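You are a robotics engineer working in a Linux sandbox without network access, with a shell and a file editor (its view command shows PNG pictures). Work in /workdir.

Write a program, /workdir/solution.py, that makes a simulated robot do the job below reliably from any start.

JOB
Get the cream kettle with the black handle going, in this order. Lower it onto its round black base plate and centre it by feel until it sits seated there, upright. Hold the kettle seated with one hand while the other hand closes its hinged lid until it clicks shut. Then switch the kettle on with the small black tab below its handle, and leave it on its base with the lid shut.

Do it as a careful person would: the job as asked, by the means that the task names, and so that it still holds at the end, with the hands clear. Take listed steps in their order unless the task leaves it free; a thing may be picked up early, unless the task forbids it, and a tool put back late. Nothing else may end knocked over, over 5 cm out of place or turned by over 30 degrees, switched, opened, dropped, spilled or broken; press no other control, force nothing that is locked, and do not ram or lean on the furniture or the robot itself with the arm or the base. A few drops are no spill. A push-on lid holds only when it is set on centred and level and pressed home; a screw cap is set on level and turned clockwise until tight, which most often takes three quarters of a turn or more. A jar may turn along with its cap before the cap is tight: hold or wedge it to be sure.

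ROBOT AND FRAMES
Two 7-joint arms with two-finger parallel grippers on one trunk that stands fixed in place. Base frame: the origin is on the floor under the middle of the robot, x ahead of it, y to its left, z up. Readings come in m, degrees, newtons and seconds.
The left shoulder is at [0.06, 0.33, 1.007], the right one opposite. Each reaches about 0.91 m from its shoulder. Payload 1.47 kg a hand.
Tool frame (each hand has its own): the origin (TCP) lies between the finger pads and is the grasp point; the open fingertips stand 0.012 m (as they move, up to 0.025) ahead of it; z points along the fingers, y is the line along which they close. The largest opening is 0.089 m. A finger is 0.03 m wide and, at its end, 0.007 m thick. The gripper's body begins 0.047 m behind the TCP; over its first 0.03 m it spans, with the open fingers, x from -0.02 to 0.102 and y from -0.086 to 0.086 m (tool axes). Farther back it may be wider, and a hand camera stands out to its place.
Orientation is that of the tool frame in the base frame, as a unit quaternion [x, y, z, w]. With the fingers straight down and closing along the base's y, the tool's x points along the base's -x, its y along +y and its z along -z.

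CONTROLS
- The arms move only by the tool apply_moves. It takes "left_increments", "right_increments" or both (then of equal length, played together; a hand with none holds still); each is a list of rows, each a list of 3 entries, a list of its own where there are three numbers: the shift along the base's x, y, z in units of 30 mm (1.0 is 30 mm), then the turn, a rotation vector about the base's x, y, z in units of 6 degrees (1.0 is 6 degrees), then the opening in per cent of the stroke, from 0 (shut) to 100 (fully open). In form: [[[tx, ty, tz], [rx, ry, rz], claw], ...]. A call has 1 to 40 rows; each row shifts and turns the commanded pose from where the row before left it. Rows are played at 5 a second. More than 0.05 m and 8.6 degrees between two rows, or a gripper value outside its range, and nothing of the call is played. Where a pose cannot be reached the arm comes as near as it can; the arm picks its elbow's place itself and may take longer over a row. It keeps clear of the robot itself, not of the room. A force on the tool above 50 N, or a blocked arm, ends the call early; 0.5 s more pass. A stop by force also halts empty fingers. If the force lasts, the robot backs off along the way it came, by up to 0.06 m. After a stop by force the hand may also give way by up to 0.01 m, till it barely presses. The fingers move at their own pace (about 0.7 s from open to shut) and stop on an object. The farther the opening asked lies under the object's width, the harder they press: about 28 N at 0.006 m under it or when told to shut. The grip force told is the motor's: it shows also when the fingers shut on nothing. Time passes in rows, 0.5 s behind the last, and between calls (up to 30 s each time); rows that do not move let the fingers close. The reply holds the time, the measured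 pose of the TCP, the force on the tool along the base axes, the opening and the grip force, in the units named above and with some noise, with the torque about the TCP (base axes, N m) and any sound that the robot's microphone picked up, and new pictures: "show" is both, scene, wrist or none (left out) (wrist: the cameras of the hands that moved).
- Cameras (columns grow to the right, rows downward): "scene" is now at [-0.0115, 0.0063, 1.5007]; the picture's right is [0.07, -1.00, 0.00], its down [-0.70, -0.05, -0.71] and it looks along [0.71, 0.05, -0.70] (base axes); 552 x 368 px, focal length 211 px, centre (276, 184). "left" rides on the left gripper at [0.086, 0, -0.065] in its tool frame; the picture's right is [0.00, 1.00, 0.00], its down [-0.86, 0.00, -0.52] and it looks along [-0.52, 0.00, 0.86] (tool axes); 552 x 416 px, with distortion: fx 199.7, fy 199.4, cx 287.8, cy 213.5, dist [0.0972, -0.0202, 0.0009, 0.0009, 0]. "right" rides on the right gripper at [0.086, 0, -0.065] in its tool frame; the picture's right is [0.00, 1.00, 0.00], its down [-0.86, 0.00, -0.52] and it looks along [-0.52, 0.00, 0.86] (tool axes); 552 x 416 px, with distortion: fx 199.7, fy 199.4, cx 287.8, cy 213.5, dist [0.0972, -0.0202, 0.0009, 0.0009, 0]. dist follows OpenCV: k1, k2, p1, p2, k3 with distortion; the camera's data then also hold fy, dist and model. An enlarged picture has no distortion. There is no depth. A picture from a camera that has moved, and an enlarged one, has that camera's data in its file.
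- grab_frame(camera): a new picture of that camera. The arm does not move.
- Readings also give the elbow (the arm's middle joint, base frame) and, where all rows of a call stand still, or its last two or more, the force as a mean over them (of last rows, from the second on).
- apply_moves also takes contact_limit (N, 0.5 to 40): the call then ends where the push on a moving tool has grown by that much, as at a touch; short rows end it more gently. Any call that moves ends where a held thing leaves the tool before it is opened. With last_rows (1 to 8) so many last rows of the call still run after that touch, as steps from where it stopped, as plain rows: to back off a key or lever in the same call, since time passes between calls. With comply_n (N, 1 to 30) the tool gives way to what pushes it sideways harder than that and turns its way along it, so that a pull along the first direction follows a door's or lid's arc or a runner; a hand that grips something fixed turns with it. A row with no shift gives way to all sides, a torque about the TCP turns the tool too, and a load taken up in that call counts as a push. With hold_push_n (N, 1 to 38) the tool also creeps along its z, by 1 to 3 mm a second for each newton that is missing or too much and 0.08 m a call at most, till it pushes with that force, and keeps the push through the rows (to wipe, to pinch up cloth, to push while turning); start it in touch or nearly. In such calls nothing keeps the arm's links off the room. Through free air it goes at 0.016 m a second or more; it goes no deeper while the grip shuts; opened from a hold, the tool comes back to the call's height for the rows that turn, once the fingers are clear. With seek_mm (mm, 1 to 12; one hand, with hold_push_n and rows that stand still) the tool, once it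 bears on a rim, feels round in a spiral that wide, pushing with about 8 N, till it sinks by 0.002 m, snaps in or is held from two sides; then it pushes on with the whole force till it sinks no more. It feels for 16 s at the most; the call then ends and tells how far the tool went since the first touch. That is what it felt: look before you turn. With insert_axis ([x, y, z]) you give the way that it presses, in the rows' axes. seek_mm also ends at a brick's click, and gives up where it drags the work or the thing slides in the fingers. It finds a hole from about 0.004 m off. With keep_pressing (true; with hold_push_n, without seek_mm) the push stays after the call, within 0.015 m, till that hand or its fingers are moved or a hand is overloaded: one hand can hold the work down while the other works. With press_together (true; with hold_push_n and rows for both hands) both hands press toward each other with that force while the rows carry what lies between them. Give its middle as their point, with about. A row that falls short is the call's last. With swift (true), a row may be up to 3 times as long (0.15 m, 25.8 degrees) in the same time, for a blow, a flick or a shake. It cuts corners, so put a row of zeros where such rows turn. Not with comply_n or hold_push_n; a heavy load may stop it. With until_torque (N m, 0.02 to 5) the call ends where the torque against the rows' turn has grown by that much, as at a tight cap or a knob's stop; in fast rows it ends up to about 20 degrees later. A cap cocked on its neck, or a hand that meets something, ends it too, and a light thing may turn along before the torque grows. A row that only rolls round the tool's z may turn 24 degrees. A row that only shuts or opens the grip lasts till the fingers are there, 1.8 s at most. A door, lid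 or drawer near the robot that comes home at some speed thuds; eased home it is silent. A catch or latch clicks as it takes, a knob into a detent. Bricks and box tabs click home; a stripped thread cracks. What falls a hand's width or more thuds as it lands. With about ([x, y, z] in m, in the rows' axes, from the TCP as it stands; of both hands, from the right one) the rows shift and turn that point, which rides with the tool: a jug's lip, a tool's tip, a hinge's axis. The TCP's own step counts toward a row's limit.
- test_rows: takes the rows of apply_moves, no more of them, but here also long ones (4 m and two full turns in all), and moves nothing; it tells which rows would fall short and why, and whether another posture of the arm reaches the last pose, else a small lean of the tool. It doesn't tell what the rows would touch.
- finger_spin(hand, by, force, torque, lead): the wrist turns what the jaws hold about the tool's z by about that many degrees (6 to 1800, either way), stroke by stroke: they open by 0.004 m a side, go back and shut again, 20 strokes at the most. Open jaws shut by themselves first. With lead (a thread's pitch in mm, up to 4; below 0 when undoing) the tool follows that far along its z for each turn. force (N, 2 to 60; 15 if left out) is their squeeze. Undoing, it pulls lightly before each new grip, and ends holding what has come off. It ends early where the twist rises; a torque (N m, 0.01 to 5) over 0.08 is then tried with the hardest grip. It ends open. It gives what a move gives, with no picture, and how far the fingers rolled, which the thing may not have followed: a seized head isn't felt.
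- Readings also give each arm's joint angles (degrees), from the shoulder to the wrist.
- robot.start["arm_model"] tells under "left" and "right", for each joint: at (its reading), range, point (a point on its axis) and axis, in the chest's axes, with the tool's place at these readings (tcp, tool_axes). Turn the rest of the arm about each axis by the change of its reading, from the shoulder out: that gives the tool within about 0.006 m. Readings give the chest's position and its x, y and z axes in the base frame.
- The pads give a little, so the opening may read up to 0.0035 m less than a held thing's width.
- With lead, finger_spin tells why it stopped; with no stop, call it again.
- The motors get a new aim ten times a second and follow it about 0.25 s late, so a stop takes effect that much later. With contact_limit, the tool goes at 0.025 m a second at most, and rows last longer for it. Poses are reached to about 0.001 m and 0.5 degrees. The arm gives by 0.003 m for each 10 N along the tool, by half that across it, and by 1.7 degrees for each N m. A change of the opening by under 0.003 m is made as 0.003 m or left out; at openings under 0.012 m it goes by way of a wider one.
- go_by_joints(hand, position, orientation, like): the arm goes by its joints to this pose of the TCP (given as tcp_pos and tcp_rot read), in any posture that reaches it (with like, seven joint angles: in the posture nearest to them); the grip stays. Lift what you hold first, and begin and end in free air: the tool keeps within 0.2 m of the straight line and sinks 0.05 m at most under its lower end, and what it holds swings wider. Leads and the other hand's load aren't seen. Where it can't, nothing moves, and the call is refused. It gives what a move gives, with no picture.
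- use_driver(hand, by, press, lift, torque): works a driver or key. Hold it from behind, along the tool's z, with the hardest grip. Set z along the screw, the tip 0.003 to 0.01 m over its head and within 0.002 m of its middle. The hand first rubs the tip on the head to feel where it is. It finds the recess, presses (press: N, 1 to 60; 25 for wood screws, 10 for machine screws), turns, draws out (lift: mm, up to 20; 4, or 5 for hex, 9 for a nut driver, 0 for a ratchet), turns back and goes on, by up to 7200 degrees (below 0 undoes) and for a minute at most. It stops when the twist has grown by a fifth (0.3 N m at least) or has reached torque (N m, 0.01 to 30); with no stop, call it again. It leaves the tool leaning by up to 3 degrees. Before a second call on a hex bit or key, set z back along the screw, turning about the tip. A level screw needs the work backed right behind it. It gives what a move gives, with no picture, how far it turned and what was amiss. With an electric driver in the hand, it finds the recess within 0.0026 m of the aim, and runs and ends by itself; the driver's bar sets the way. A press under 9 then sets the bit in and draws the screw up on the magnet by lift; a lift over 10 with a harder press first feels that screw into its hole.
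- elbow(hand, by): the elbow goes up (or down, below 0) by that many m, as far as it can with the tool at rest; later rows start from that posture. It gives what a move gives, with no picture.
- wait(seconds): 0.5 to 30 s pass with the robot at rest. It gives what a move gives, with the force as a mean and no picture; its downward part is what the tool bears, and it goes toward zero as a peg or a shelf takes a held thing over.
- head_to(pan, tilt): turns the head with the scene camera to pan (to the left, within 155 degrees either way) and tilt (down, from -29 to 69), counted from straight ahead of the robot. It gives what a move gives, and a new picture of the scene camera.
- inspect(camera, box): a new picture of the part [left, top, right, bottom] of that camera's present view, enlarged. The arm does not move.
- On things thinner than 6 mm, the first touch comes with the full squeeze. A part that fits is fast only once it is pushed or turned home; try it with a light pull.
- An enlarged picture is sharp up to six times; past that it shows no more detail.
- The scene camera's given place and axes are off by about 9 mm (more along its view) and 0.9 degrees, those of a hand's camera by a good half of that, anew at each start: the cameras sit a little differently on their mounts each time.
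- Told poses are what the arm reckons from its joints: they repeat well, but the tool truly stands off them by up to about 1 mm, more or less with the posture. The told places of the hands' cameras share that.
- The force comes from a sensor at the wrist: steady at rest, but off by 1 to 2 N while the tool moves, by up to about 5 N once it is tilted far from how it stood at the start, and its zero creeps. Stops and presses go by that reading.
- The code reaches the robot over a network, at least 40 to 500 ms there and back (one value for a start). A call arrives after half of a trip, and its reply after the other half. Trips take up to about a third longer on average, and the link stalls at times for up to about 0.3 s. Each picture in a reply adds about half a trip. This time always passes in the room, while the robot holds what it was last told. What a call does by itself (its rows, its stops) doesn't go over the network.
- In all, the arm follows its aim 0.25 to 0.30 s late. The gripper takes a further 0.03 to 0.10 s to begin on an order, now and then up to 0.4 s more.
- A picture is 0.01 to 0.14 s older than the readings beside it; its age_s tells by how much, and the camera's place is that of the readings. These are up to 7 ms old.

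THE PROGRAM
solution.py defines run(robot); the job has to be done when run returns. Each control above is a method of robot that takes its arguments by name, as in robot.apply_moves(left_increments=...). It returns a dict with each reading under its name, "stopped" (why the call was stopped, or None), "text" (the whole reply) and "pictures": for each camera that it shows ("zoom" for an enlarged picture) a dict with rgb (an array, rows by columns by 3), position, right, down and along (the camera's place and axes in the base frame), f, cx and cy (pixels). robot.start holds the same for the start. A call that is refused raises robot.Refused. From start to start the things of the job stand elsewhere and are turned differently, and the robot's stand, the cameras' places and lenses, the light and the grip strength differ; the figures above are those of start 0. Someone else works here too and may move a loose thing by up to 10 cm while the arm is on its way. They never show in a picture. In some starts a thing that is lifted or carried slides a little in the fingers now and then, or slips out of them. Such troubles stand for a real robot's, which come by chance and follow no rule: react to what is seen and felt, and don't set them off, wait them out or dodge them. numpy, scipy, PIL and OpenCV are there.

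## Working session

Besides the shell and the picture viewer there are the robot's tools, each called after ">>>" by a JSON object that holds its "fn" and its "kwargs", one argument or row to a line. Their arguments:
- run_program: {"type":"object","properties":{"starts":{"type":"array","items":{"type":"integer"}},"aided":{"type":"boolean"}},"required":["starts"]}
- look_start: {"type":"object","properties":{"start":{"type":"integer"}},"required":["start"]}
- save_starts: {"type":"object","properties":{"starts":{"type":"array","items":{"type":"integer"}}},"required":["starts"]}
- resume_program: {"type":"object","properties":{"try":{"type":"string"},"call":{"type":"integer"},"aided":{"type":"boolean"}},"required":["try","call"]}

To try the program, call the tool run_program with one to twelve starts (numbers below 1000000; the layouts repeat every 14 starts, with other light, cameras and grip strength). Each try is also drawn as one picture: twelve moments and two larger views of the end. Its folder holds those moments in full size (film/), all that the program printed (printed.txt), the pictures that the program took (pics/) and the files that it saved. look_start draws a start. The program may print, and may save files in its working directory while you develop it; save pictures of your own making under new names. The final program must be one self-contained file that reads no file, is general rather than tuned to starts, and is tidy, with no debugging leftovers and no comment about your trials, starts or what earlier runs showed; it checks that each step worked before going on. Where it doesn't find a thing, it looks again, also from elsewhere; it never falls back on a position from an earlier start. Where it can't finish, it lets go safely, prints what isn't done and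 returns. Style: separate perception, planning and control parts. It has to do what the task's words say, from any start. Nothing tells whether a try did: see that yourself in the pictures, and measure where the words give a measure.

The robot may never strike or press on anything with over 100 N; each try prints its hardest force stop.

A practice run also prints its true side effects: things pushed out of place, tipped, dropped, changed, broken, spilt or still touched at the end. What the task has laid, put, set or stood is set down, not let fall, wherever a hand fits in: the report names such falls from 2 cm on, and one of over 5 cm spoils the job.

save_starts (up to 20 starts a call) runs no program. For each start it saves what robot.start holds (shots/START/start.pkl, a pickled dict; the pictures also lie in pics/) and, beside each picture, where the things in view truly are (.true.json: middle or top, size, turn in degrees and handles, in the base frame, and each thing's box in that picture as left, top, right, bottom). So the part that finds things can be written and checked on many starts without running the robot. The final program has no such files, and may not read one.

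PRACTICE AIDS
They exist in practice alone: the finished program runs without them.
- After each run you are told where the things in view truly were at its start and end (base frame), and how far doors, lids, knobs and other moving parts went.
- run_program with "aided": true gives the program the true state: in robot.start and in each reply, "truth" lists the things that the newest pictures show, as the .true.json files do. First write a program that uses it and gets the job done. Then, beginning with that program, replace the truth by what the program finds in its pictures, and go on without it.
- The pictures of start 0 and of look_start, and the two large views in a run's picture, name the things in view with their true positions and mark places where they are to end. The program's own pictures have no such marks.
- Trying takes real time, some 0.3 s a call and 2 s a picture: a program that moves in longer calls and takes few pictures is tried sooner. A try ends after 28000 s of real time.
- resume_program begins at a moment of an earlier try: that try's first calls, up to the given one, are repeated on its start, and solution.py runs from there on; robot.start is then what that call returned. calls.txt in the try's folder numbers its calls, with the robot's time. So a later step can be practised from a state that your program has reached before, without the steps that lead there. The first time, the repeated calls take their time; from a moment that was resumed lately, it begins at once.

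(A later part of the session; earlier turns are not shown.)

>>> {"fn": "run_program", "kwargs": {
  "starts": [14,15,16,17,19,20],
  "aided": true
}}

```text
start 14: the program ran to its end; ended at 507 s after 288 calls; force stops 0; side effects: none; picture: runs/017_start14/film.png
truly, at the start (base frame, m): kettle middle [0.492, 0.107, 0.958], turned 172.0 degrees; kettle base top [0.869, 0.089, 0.877], turned -95.0 degrees; kettle lid middle [0.47, 0.109, 1.116], turned to 82.0 degrees (shut 0.0, open 82.0); kettle switch middle [0.482, 0.206, 0.882], turned to 0.0 degrees (shut 0.0, open 14.0); microwave power dial middle [0.51, 0.427, 1.054], turned to 180.0 degrees (shut 0.0, open 180.0); microwave timer dial middle [0.51, 0.427, 0.957], turned to 0.0 degrees (shut 0.0, open 300.0)
truly, at the end (base frame, m): kettle middle [0.847, 0.07, 0.974], turned -135.0 degrees; kettle lid middle [0.867, 0.089, 1.075], turned to -0.0 degrees (shut 0.0, open 82.0); kettle switch middle [0.762, 0.12, 0.889], turned to 14.0 degrees (shut 0.0, open 14.0); microwave power dial middle [0.51, 0.427, 1.054], turned to 180.0 degrees (shut 0.0, open 180.0)
truly, parts that move: kettle lid turns from 0 (shut) to 82 (open) degrees: 82 at the start, -0 to 82 on the way, -0 at the end; kettle switch turns from 0 (shut) to 14 (open) degrees: 0 at the start, 0 to 14 on the way, 14 at the end; microwave power dial turns from 0 (shut) to 180 (open) degrees: 180 at the start, 180 to 180 on the way, 180 at the end; microwave timer dial turns from 0 (shut) to 300 (open) degrees: 0 at the start, 0 to 0 on the way, 0 at the end; coffee machine lid turns from 0 (shut) to 100 (open) degrees: -0 at the start, -0 to -0 on the way, -0 at the end; coffee machine switch turns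 from -7 (shut) to 7 (open) degrees: -7 at the start, -7 to -7 on the way, -7 at the end
Setback: the right arm took another posture.
The kettle is on its base, shut and switched on.

start 15: the program ran to its end; ended at 701 s after 342 calls; force stops 1, the hardest at 88 N; side effects: spilled 7 ml or g; something was spilt; picture: runs/017_start15/film.png
truly, at the start (base frame, m): kettle middle [0.56, -0.17, 0.958], turned -43.0 degrees; kettle base top [0.622, -0.51, 0.877], turned 54.0 degrees; kettle lid middle [0.577, -0.185, 1.116], turned to 82.0 degrees (shut 0.0, open 82.0); kettle switch middle [0.512, -0.257, 0.882], turned to 0.0 degrees (shut 0.0, open 14.0); coffee machine lid middle [0.451, -0.691, 1.166], turned to -0.0 degrees (shut 0.0, open 100.0); coffee machine middle [0.447, -0.687, 1.007], turned -135.0 degrees; coffee jug middle [0.404, -0.644, 0.966], turned 135.0 degrees; coffee machine switch middle [0.323, -0.645, 0.878], turned to -7.0 degrees (shut -7.0, open 7.0); tea towel middle [0.218, -0.53, 0.863], its own corners [[0.086, -0.554, 0.861], [0.09, -0.559, 0.863], [0.095, -0.553, 0.864], [0.094, -0.549, 0.866]], 27% lying open; kettle base middle [0.622, -0.51, 0.871], turned 54.0 degrees
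truly, at the end (base frame, m): kettle middle [0.553, -0.097, 0.958], turned 42.0 degrees; kettle base top [0.622, -0.51, 0.877], turned 54.0 degrees; kettle lid middle [0.532, -0.115, 1.062], turned to 2.9 degrees (shut 0.0, open 82.0); kettle switch middle [0.636, -0.152, 0.882], turned to 0.0 degrees (shut 0.0, open 14.0)
truly, parts that move: kettle lid turns from 0 (shut) to 82 (open) degrees: 82 at the start, 2.9 to 82 on the way, 2.9 at the end; kettle switch turns from 0 (shut) to 14 (open) degrees: 0 at the start, 0 to 0 on the way, 0 at the end; coffee machine lid turns from 0 (shut) to 100 (open) degrees: -0 at the start, -0 to -0 on the way, -0 at the end; coffee machine switch turns from -7 (shut) to 7 (open) degrees: -7 at the start, -7 to -7 on the way, -7 at the end; microwave power dial turns from 0 (shut) to 180 (open) degrees: 180 at the start, 180 to 180 on the way, 180 at the end; microwave timer dial turns from 0 (shut) to 300 (open) degrees: 0 at the start, 0 to 0 on the way, 0 at the end; microwave door turns from 0 (shut) to 100 (open) degrees: 0 at the start, 0 to 0 on the way, 0 at the end; microwave turntable turns from 0 (shut) to 90 (open) degrees: 0 at the start, 0 to 0 on the way, 0 at the end
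Setback: the right hand was stopped: stopped in row 10 (right hand): the force on the tool changed by as much as was asked; the commanded pose now lies on the row's line, as far along as the tool got.
Setback: the right hand was stopped: stopped in row 12 (right hand): the force on the tool changed by as much as was asked; the commanded pose now lies on the row's line, as far along as the tool got.
Setback: the right arm took another posture.
Setback: the right arm was stopped: stopped (right hand): the arm was blocked (hand on something outside); the commanded pose is now the measured one.
Setback: the right hand was stopped: stopped in row 11 (right hand): the force on the tool changed by as much as was asked; the commanded pose now lies on the row's line, as far along as the tool got.
Setback: the right hand was stopped: stopped in row 6 (right hand): the force on the tool passed its limit at 88 N (the readings are from after the stop); the commanded pose is now the measured one.
Setback: the kettle is not seen.
Setback: the kettle is not seen.
Not done: seat the kettle on its base, shut the lid, switch the kettle on.

start 16: the program ran to its end; ended at 274 s after 161 calls; force stops 0; side effects: none; picture: runs/017_start16/film.png
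truly, at the start (base frame, m): kettle middle [0.508, -0.02, 0.958], turned -86.0 degrees; kettle base top [0.677, 0.271, 0.877], turned 177.0 degrees; kettle lid middle [0.51, -0.042, 1.116], turned to 82.0 degrees (shut 0.0, open 82.0); kettle switch middle [0.414, -0.051, 0.882], turned to 0.0 degrees (shut 0.0, open 14.0); coffee machine lid middle [0.758, -0.22, 1.166], turned to -0.0 degrees (shut 0.0, open 100.0); tea towel middle [0.478, -0.271, 0.863], its own corners [[0.402, -0.381, 0.861], [0.409, -0.382, 0.863], [0.408, -0.374, 0.864], [0.405, -0.372, 0.866]], 27% lying open; microwave power dial middle [0.511, 0.426, 1.054], turned to 180.0 degrees (shut 0.0, open 180.0); coffee jug middle [0.691, -0.22, 0.966], turned 180.0 degrees
truly, at the end (base frame, m): kettle middle [0.682, 0.238, 0.974], turned -79.0 degrees; kettle lid middle [0.678, 0.265, 1.075], turned to -0.0 degrees (shut 0.0, open 82.0); kettle switch middle [0.593, 0.197, 0.889], turned to 14.0 degrees (shut 0.0, open 14.0); microwave power dial middle [0.511, 0.426, 1.054], turned to 180.0 degrees (shut 0.0, open 180.0)
truly, parts that move: kettle lid turns from 0 (shut) to 82 (open) degrees: 82 at the start, -0 to 82 on the way, -0 at the end; kettle switch turns from 0 (shut) to 14 (open) degrees: 0 at the start, 0 to 14 on the way, 14 at the end; coffee machine lid turns from 0 (shut) to 100 (open) degrees: -0 at the start, -0 to -0 on the way, -0 at the end; microwave power dial turns from 0 (shut) to 180 (open) degrees: 180 at the start, 180 to 180 on the way, 180 at the end; microwave timer dial turns from 0 (shut) to 300 (open) degrees: 0 at the start, 0 to 0 on the way, 0 at the end; coffee machine switch turns from -7 (shut) to 7 (open) degrees: -7 at the start, -7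 to -7 on the way, -7 at the end; microwave door turns from 0 (shut) to 100 (open) degrees: 0 at the start, 0 to 0 on the way, 0 at the end
The kettle is on its base, shut and switched on.

start 17: the program ran to its end; ended at 704 s after 291 calls; force stops 0; side effects: kettle tipped; kettle on the floor; spilled 498 ml or g; something was spilt; picture: runs/017_start17/film.png
truly, at the start (base frame, m): kettle middle [0.484, -0.044, 0.958], turned 6.0 degrees; kettle base top [0.666, 0.26, 0.877], turned 102.0 degrees; kettle lid middle [0.506, -0.041, 1.116], turned to 82.0 degrees (shut 0.0, open 82.0); kettle switch middle [0.519, -0.137, 0.882], turned to 0.0 degrees (shut 0.0, open 14.0); microwave power dial middle [0.511, 0.426, 1.054], turned to 180.0 degrees (shut 0.0, open 180.0)
truly, at the end (base frame, m): kettle middle [-0.079, -0.454, 0.075], turned -156.0 degrees; kettle base top [0.666, 0.26, 0.877], turned 102.0 degrees; kettle lid middle [-0.079, -0.351, 0.055], turned to -0.0 degrees (shut 0.0, open 82.0); microwave power dial middle [0.511, 0.426, 1.054], turned to 180.0 degrees (shut 0.0, open 180.0)
truly, parts that move: kettle lid turns from 0 (shut) to 82 (open) degrees: 82 at the start, 0 to 82 on the way, -0 at the end; kettle switch turns from 0 (shut) to 14 (open) degrees: 0 at the start, 0 to 14 on the way, 14 at the end; microwave power dial turns from 0 (shut) to 180 (open) degrees: 180 at the start, 180 to 180 on the way, 180 at the end; coffee machine lid turns from 0 (shut) to 100 (open) degrees: -0 at the start, -0 to -0 on the way, -0 at the end; microwave timer dial turns from 0 (shut) to 300 (open) degrees: 0 at the start, 0 to 0 on the way, 0 at the end; coffee machine switch turns from -7 (shut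) to 7 (open) degrees: -7 at the start, -7 to -7 on the way, -7 at the end
Setback: the left hand was stopped: stopped in row 30 (left hand): the force on the tool changed by as much as was asked; the commanded pose now lies on the row's line, as far along as the tool got.
Setback: the kettle and its base were not both found.
Setback: the kettle and its base were not both found.
Setback: the kettle and its base were not both found.
Setback: the kettle and its base were not both found.
Setback: the kettle and its base were not both found.
Setback: the kettle and its base were not both found.
Setback: the kettle and its base were not both found.
Not done: seat the kettle on its base, shut the lid, switch the kettle on.

start 19: the program ran to its end; ended at 623 s after 294 calls; force stops 0; side effects: none; picture: runs/017_start19/film.png
truly, at the start (base frame, m): kettle middle [0.461, -0.041, 0.958], turned -29.0 degrees; kettle base top [0.785, 0.045, 0.877], turned -74.0 degrees; kettle lid middle [0.48, -0.051, 1.116], turned to 82.0 degrees (shut 0.0, open 82.0); kettle switch middle [0.435, -0.137, 0.882], turned to 0.0 degrees (shut 0.0, open 14.0); microwave power dial middle [0.511, 0.376, 1.054], turned to 180.0 degrees (shut 0.0, open 180.0); microwave timer dial middle [0.511, 0.376, 0.957], turned to 0.0 degrees (shut 0.0, open 300.0); coffee machine lid middle [0.758, -0.27, 1.166], turned to -0.0 degrees (shut 0.0, open 100.0)
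truly, at the end (base frame, m): kettle middle [0.774, 0.017, 0.974], turned -103.0 degrees; kettle lid middle [0.78, 0.044, 1.075], turned to -0.0 degrees (shut 0.0, open 82.0); kettle switch middle [0.675, 0.015, 0.889], turned to 14.0 degrees (shut 0.0, open 14.0); microwave power dial middle [0.511, 0.376, 1.054], turned to 180.0 degrees (shut 0.0, open 180.0)
truly, parts that move: kettle lid turns from 0 (shut) to 82 (open) degrees: 82 at the start, -0 to 82 on the way, -0 at the end; kettle switch turns from 0 (shut) to 14 (open) degrees: 0 at the start, 0 to 14 on the way, 14 at the end; microwave power dial turns from 0 (shut) to 180 (open) degrees: 180 at the start, 180 to 180 on the way, 180 at the end; microwave timer dial turns from 0 (shut) to 300 (open) degrees: 0 at the start, 0 to 0 on the way, 0 at the end; coffee machine lid turns from 0 (shut) to 100 (open) degrees: -0 at the start, -0 to -0 on the way, -0 at the end; microwave door turns from 0 (shut) to 100 (open) degrees: 0 at the start, 0 to 0 on the way, 0 at the end; coffee machine switch turns from -7 (shut) to 7 (open) degrees: -7 at the start, -7 to -7 on the way, -7 at the end
Setback: the right arm took another posture.
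The kettle is on its base, shut and switched on.

start 20: the program ran to its end; ended at 285 s after 162 calls; force stops 0; side effects: none; picture: runs/017_start20/film.png
truly, at the start (base frame, m): kettle middle [0.518, 0.121, 0.958], turned 95.0 degrees; kettle base top [0.725, 0.07, 0.877], turned -101.0 degrees; kettle lid middle [0.515, 0.143, 1.116], turned to 82.0 degrees (shut 0.0, open 82.0); kettle switch middle [0.612, 0.154, 0.882], turned to 0.0 degrees (shut 0.0, open 14.0); coffee machine lid middle [0.758, -0.22, 1.166], turned to -0.0 degrees (shut 0.0, open 100.0); microwave power dial middle [0.511, 0.426, 1.054], turned to 180.0 degrees (shut 0.0, open 180.0); coffee jug middle [0.691, -0.22, 0.966], turned 180.0 degrees; coffee machine middle [0.752, -0.22, 1.007], turned -90.0 degrees; microwave timer dial middle [0.511, 0.426, 0.957], turned to 0.0 degrees (shut 0.0, open 300.0); tea towel middle [0.478, -0.271, 0.863], its own corners [[0.402, -0.381, 0.861], [0.409, -0.382, 0.863], [0.408, -0.374, 0.864], [0.405, -0.372, 0.866]], 27% lying open
truly, at the end (base frame, m): kettle middle [0.702, 0.088, 0.974], turned 151.0 degrees; kettle lid middle [0.726, 0.074, 1.075], turned to -0.0 degrees (shut 0.0, open 82.0); kettle switch middle [0.728, 0.183, 0.889], turned to 14.0 degrees (shut 0.0, open 14.0); microwave power dial middle [0.511, 0.426, 1.054], turned to 180.0 degrees (shut 0.0, open 180.0)
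truly, parts that move: kettle lid turns from 0 (shut) to 82 (open) degrees: 82 at the start, 0 to 82 on the way, -0 at the end; kettle switch turns from 0 (shut) to 14 (open) degrees: 0 at the start, 0 to 14 on the way, 14 at the end; coffee machine lid turns from 0 (shut) to 100 (open) degrees: -0 at the start, -0 to -0 on the way, -0 at the end; microwave power dial turns from 0 (shut) to 180 (open) degrees: 180 at the start, 180 to 180 on the way, 180 at the end; microwave timer dial turns from 0 (shut) to 300 (open) degrees: 0 at the start, 0 to 0 on the way, 0 at the end; microwave door turns from 0 (shut) to 100 (open) degrees: 0 at the start, 0 to 0 on the way, 0 at the end; coffee machine switch turns from -7 (shut) to 7 (open) degrees: -7 at the start, -7 to -7 on the way, -7 at the end
The kettle is on its base, shut and switched on.
```

```bash
cd /workdir; for s in 17 15; do echo "== $s"; grep -v "^         [lr] " runs/017_start$s/log.txt | cut -c1-215 | head -60; done
```

```text
== 17
[1 t2] go left [   0.  -35.    0.   75.    0.  110. -135.] off 1 
[3 t6] go right [   0.  -35.    0.   75.    0.  110. -135.] off 1 
[34 t66] survey  K [453.8 -48.9 856.9] yaw 6.1 tilt 0.0 B [669.6 259.4 857.6] | errK [ 1.1 -1.6 -3.1] 0.1 tilt 0 errB [ 3.6 -0.6 -2.4] true off [-213.3 -307.3    0. ] lid 82.0 sw 0.0 sup B360/0.78 B180/0.42 B135/0.3
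[34 t66] next_carry left m 25 -> [480.  180.  858.5] 180 (8s)
[34 t66] go right [   0.  -35.    0.   75.    0.  110. -135.] off 1 
[38 t100] go left [  9.  20.  -0. 124. 102.  81. -55.] off 1 
[41 t102] see_kettle  K [453.1 -48.8 858.7] yaw 6.0 tilt 0.1 B [669.6 259.4 857.6] | errK [ 0.5 -1.5 -1.3] -0.0 tilt 0 errB [ 3.6 -0.6 -2.4] true off [-213.3 -307.3    0. ] lid 82.0 sw 0.0 sup K137/0.83 
[43 t109] enter F [0. 0. 0.] T [0.08, -0.02, 0.1] q [ 14.  24.   6. 118. 109.  73. -55.] gap 0.5 
[49 t122] see_kettle  K [456.2 -51.  899.3] yaw 6.3 tilt 0.6 B [669.6 259.4 857.6] | errK [ 0.4 -2.1  0.3] -0.7 tilt 1 errB [ 3.6 -0.6 -2.4] true off [-210.3 -308.8   39. ] lid 81.8 sw 0.0 sup K108/0.74 
[49 t122] lift F [  0.   -0.  -13.6] T [-0.02, -1.03, 0.09] q [ 14.  20.   6. 117. 108.  72. -48.] gap 3.7 
   [51] STOP stopped in row 30 (left hand): the force on the tool changed by as much as was asked; the commanded pose now lies on the row's line, as far along as the tool got
[51 t139] carry TROUBLE the left hand was stopped: stopped in row 30 (left hand): the force on the tool changed by as much as was asked; the commanded pose now lies on the row's line, as far along as the tool got
[64 t174] set_down F [ -1.8  -0.2 -10. ] T [0.03, -0.14, 0.12] q [  9.  17.  10. 122. 110.  68. -49.] gap 12.4 
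[65 t177] withdraw F [ 0.4 -1.9 -9.6] T [0.05, -0.32, 0.3] q [  3.  12.   6. 129. 103.  76. -48.] gap 13.5 
Setback: the left hand was stopped: stopped in row 30 (left hand): the force on the tool changed by as much as was asked; the commanded pose now lies on the row's line, as far along as the tool got.
   [67] heard thud, click, click, click
   [68] heard click
[68 t185] go left [   0.  -35.    0.   75.    0.  110. -135.] off 1 
[68 t185] go right [   0.  -35.    0.   75.    0.  110. -135.] off 1 
[70 t186] see_kettle TROUBLE the kettle is not seen
[99 t245] survey TROUBLE the kettle and its base were not both found
Setback: the kettle and its base were not both found.
[99 t245] go left [   0.  -35.    0.   75.    0.  110. -135.] off 1 
[99 t245] go right [   0.  -35.    0.   75.    0.  110. -135.] off 1 
[101 t261] see_kettle TROUBLE the kettle is not seen
[132 t321] survey TROUBLE the kettle and its base were not both found
Setback: the kettle and its base were not both found.
[132 t321] go left [   0.  -35.    0.   75.    0.  110. -135.] off 1 
[132 t321] go right [   0.  -35.    0.   75.    0.  110. -135.] off 1 
[134 t336] see_kettle TROUBLE the kettle is not seen
[163 t394] survey TROUBLE the kettle and its base were not both found
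Setback: the kettle and its base were not both found.
[163 t394] go left [   0.  -35.    0.   75.    0.  110. -135.] off 1 
[163 t394] go right [   0.  -35.    0.   75.    0.  110. -135.] off 1 
[165 t413] see_kettle TROUBLE the kettle is not seen
[196 t473] survey TROUBLE the kettle and its base were not both found
Setback: the kettle and its base were not both found.
[196 t473] go left [   0.  -35.    0.   75.    0.  110. -135.] off 1 
[196 t473] go right [   0.  -35.    0.   75.    0.  110. -135.] off 1 
[198 t492] see_kettle TROUBLE the kettle is not seen
[227 t550] survey TROUBLE the kettle and its base were not both found
Setback: the kettle and its base were not both found.
[227 t550] go left [   0.  -35.    0.   75.    0.  110. -135.] off 1 
[227 t550] go right [   0.  -35.    0.   75.    0.  110. -135.] off 1 
[229 t568] see_kettle TROUBLE the kettle is not seen
[260 t630] survey TROUBLE the kettle and its base were not both found
Setback: the kettle and its base were not both found.
[260 t630] go left [   0.  -35.    0.   75.    0.  110. -135.] off 1 
[260 t630] go right [   0.  -35.    0.   75.    0.  110. -135.] off 1 
[262 t646] see_kettle TROUBLE the kettle is not seen
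[291 t703] survey TROUBLE the kettle and its base were not both found
Setback: the kettle and its base were not both found.
[291 t703] go left [   0.  -35.    0.   75.    0.  110. -135.] off 1 
[291 t703] go right [   0.  -35.    0.   75.    0.  110. -135.] off 1 
Not done: seat the kettle on its base, shut the lid, switch the kettle on.
[291 t703] end
== 15
[2 t4] go left [   0.  -35.    0.   75.    0.  110. -135.] off 1 
[6 t13] go right [   0.  -35.    0.   75.    0.  110. -135.] off 1 
[38 t64] survey  K [ 537.9 -148.3  858. ] yaw -43.0 tilt 0.0 B [ 624.5 -511.1  857.9] | errK [ 1.   0.3 -2. ] -0.0 tilt 0 errB [ 2.5 -1.1 -2.1] true off [-85.  361.5   0. ] lid 82.0 sw 0.0 sup B378/0.86 B146/0.39 B1
[38 t64] next_carry right m 25 -> [ 420.  -420.   859.9] 140 (7s)
[38 t64] go left [   0.  -35.    0.   75.    0.  110. -135.] off 1 
[42 t97] go right [-16.   5.   0. 145. 114.  77. -63.] off 3 
[45 t98] see_kettle  K [ 538.2 -147.2  859.1] yaw -43.5 tilt 0.1 B [ 624.5 -511.1  857.9] | errK [ 1.2  1.3 -0.9] -0.5 tilt 0 errB [ 2.5 -1.1 -2.1] true off [-85.  361.5   0. ] lid 82.0 sw 0.0 sup K171/0.93 
[47 t104] enter F [0. 0. 0.] T [-0.04, 0.01, -0.2] q [ -7.  12.   3. 135. 124.  69. -64.] gap 0.5 
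[53 t116] see_kettle  K [ 540.5 -145.4  899.5] yaw -44.9 tilt 1.5 B [ 624.5 -511.1  857.9] | errK [-0.3  3.4  0.5] 0.1 tilt 1 errB [ 2.5 -1.1 -2.1] true off [-81.3 361.3  39. ] lid 81.8 sw 0.0 sup K127/0.85 
[53 t116] lift F [ -0.1  -0.1 -13.7] T [-0.58, -0.85, -0.2] q [ -7.   6.   3. 135. 123.  66. -56.] gap 3.4 
   [57] STOP stopped in row 10 (right hand): the force on the tool changed by as much as was asked; the commanded pose now lies on the row's line, as far along as the tool got
[57 t137] carry TROUBLE the right hand was stopped: stopped in row 10 (right hand): the force on the tool changed by as much as was asked; the commanded pose now lies on the row's line, as far along as the tool got
[77 t182] set_down F [ 0.3 -2.2 -0.7] T [-0.02, -0.07, 0.02] q [ -9.   9.   6. 136. 126.  67. -62.] gap 5.4 
[78 t185] withdraw F [-0.1 -0.  -0.1] T [-0.02, 0.02, -0.22] q [-15.   1.   1. 147. 117.  74. -60.] gap 5.9 
Setback: the right hand was stopped: stopped in row 10 (right hand): the force on the tool changed by as much as was asked; the commanded pose now lies on the row's line, as far along as the tool got.
[78 t185] go left [   0.  -35.    0.   75.    0.  110. -135.] off 1 
[81 t190] go right [   0.  -35.    0.   75.    0.  110. -135.] off 2 
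[83 t192] see_kettle  K [ 532.3 -153.5  859.8] yaw -35.8 tilt 0.3 B [ 624.5 -511.1  857.9] | errK [ 0.8  1.  -0.2] 0.2 tilt 0 errB [ 2.5 -1.1 -2.1] true off [-90.5 355.5   0. ] lid 81.8 sw 0.0 sup K107/0.96 
[85 t193] see_base  K [ 532.3 -153.5  859.8] yaw -35.8 tilt 0.3 B [ 625.7 -511.8  857.2] | errK [ 0.8  1.  -0.2] 0.2 tilt 0 errB [ 3.7 -1.8 -2.8] true off [-90.5 355.5   0. ] lid 81.8 sw 0.0 sup B68/0.94 
[85 t193] next_carry right m 25 -> [ 420.  -420.   859.9] 140 
[85 t193] go left [   0.  -35.    0.   75.    0.  110. -135.] off 1 
[89 t201] go right [-17.  10.  -1. 138. 105.  81. -59.] off 3 
[92 t202] see_kettle  K [ 532.1 -153.7  859.6] yaw -35.8 tilt 0.2 B [ 625.7 -511.8  857.2] | errK [ 0.5  0.8 -0.4] 0.2 tilt 0 errB [ 3.7 -1.8 -2.8] true off [-90.5 355.5   0. ] lid 81.8 sw 0.0 sup K154/0.95 
[94 t208] enter F [0. 0. 0.] T [-0.02, 0.02, -0.22] q [ -8.  15.   2. 131. 115.  74. -60.] gap 1.0 
[100 t220] see_kettle  K [ 532.8 -152.9  899.3] yaw -35.9 tilt 1.7 B [ 625.7 -511.8  857.2] | errK [-1.7  3.6  0.3] 0.1 tilt 1 errB [ 3.7 -1.8 -2.8] true off [-87.5 353.5  39. ] lid 81.8 sw 0.0 sup K117/0.85 
[100 t220] lift F [ -0.2   0.  -13.7] T [-0.41, -0.94, -0.23] q [ -8.  10.   2. 131. 114.  72. -52.] gap 3.3 
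   [104] STOP stopped in row 12 (right hand): the force on the tool changed by as much as was asked; the commanded pose now lies on the row's line, as far along as the tool got
[104 t243] carry TROUBLE the right hand was stopped: stopped in row 12 (right hand): the force on the tool changed by as much as was asked; the commanded pose now lies on the row's line, as far along as the tool got
[124 t287] set_down F [-0.2 -0.4  0.3] T [-0.06, 0.04, -0.19] q [-12.  13.   6. 131. 114.  71. -57.] gap 3.7 
[125 t289] withdraw F [-0.3 -0.4  0.2] T [-0.05, 0.04, -0.22] q [-18.   8.   1. 138. 105.  79. -56.] gap 3.7 
Setback: the right hand was stopped: stopped in row 12 (right hand): the force on the tool changed by as much as was asked; the commanded pose now lies on the row's line, as far along as the tool got.
[125 t289] go left [   0.  -35.    0.   75.    0.  110. -135.] off 1 
[128 t295] go right [   0.  -35.    0.   75.    0.  110. -135.] off 3 
[130 t296] see_kettle  K [ 527.4 -160.   859.7] yaw -29.4 tilt 0.3 B [ 625.7 -511.8  857.2] | errK [ 0.7  1.3 -0.3] 0.6 tilt 0 errB [ 3.7 -1.8 -2.8] true off [-95.3 348.8   0. ] lid 81.9 sw 0.0 sup K107/0.96 
[132 t298] see_base  K [ 527.4 -160.   859.7] yaw -29.4 tilt 0.3 B [ 626.2 -512.3  856.7] | errK [ 0.7  1.3 -0.3] 0.6 tilt 0 errB [ 4.2 -2.3 -3.3] true off [-95.3 348.8   0. ] lid 81.9 sw 0.0 sup B68/0.94 
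[132 t298] next_carry right m 14 -> [ 480.  -360.   859.9] 140 
[132 t298] go left [   0.  -35.    0.   75.    0.  110. -135.] off 1 
[134 t308] go TROUBLE the right arm took another posture
Setback: the right arm took another posture.
[134 t308] go left [   0.  -35.    0.   75.    0.  110. -135.] off 1 
   [136] STOP stopped (right hand): the arm was blocked (hand on something outside); the commanded pose is now the measured one
[136 t312] go TROUBLE the right arm was stopped: stopped (right hand): the arm was blocked (hand on something outside); the commanded pose is now the measured one
Setback: the right arm was stopped: stopped (right hand): the arm was blocked (hand on something outside); the commanded pose is now the measured one.
[136 t312] go left [   0.  -35.    0.   75.    0.  110. -135.] off 1 
[140 t320] go right [   0.  -35.    0.   75.    0.  110. -135.] off 1 
[142 t321] see_kettle  K [ 527.6 -160.6  859. ] yaw -29.3 tilt 0.3 B [ 626.2 -512.3  856.7] | errK [ 0.9  0.7 -1. ] 0.7 tilt 0 errB [ 4.2 -2.3 -3.3] true off [-95.3 348.8   0. ] lid 81.9 sw 0.0 sup K106/0.95 
[144 t323] see_base  K [ 527.6 -160.6  859. ] yaw -29.3 tilt 0.3 B [ 626.6 -512.6  856.3] | errK [ 0.9  0.7 -1. ] 0.7 tilt 0 errB [ 4.6 -2.6 -3.7] true off [-95.3 348.8   0. ] lid 81.9 sw 0.0 sup B69/0.96 
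[144 t323] next_carry right m 14 -> [ 480.  -360.   859.9] 140 
[144 t323] go left [   0.  -35.    0.   75.    0.  110. -135.] off 1 
[150 t335] go right [ 39.  30. -64. 133. 112. 107. -52.] off 3 
[153 t336] see_kettle  K [ 527.2 -160.2  859.5] yaw -29.4 tilt 0.3 B [ 626.6 -512.6  856.3] | errK [ 0.4  1.  -0.5] 0.6 tilt 0 errB [ 4.6 -2.6 -3.7] true off [-95.3 348.8   0. ] lid 81.9 sw 0.0 sup K153/0.95 
[155 t342] enter F [0. 0. 0.] T [-0.07, 0.04, -0.19] q [ 42.  28. -54. 128. 119.  96. -50.] gap 0.6 
[161 t354] see_kettle  K [ 528.2 -158.2  898.9] yaw -30.6 tilt 1.8 B [ 626.6 -512.6  856.3] | errK [-1.8  3.6  0.9] 0.4 tilt 1 errB [ 4.6 -2.6 -3.7] true off [-92.  348.2  38. ] lid 81.8 sw 0.0 sup K117/0.84 
[161 t354] lift F [ -0.2  -0.1 -13.6] T [-0.37, -0.93, -0.18] q [ 45.  22. -57. 128. 117.  92. -44.] gap 3.4 
   [163] STOP stopped in row 11 (right hand): the force on the tool changed by as much as was asked; the commanded pose now lies on the row's line, as far along as the tool got
[163 t365] carry TROUBLE the right hand was stopped: stopped in row 11 (right hand): the force on the tool changed by as much as was asked; the commanded pose now lies on the row's line, as far along as the tool got
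[182 t398] set_down F [-0.   0.1 -0. ] T [-0.07, 0.04, -0.17] q [ 44.  26. -55. 130. 119.  93. -48.] gap 3.8 
[183 t401] withdraw F [-0.   0.3  0.1] T [-0.06, 0.04, -0.18] q [ 39.  23. -61. 135. 110. 100. -51.] gap 3.7 
Setback: the right hand was stopped: stopped in row 11 (right hand): the force on the tool changed by as much as was asked; the commanded pose now lies on the row's line, as far along as the tool got.
[183 t401] go left [   0.  -35.    0.   75.    0.  110. -135.] off 1 
```

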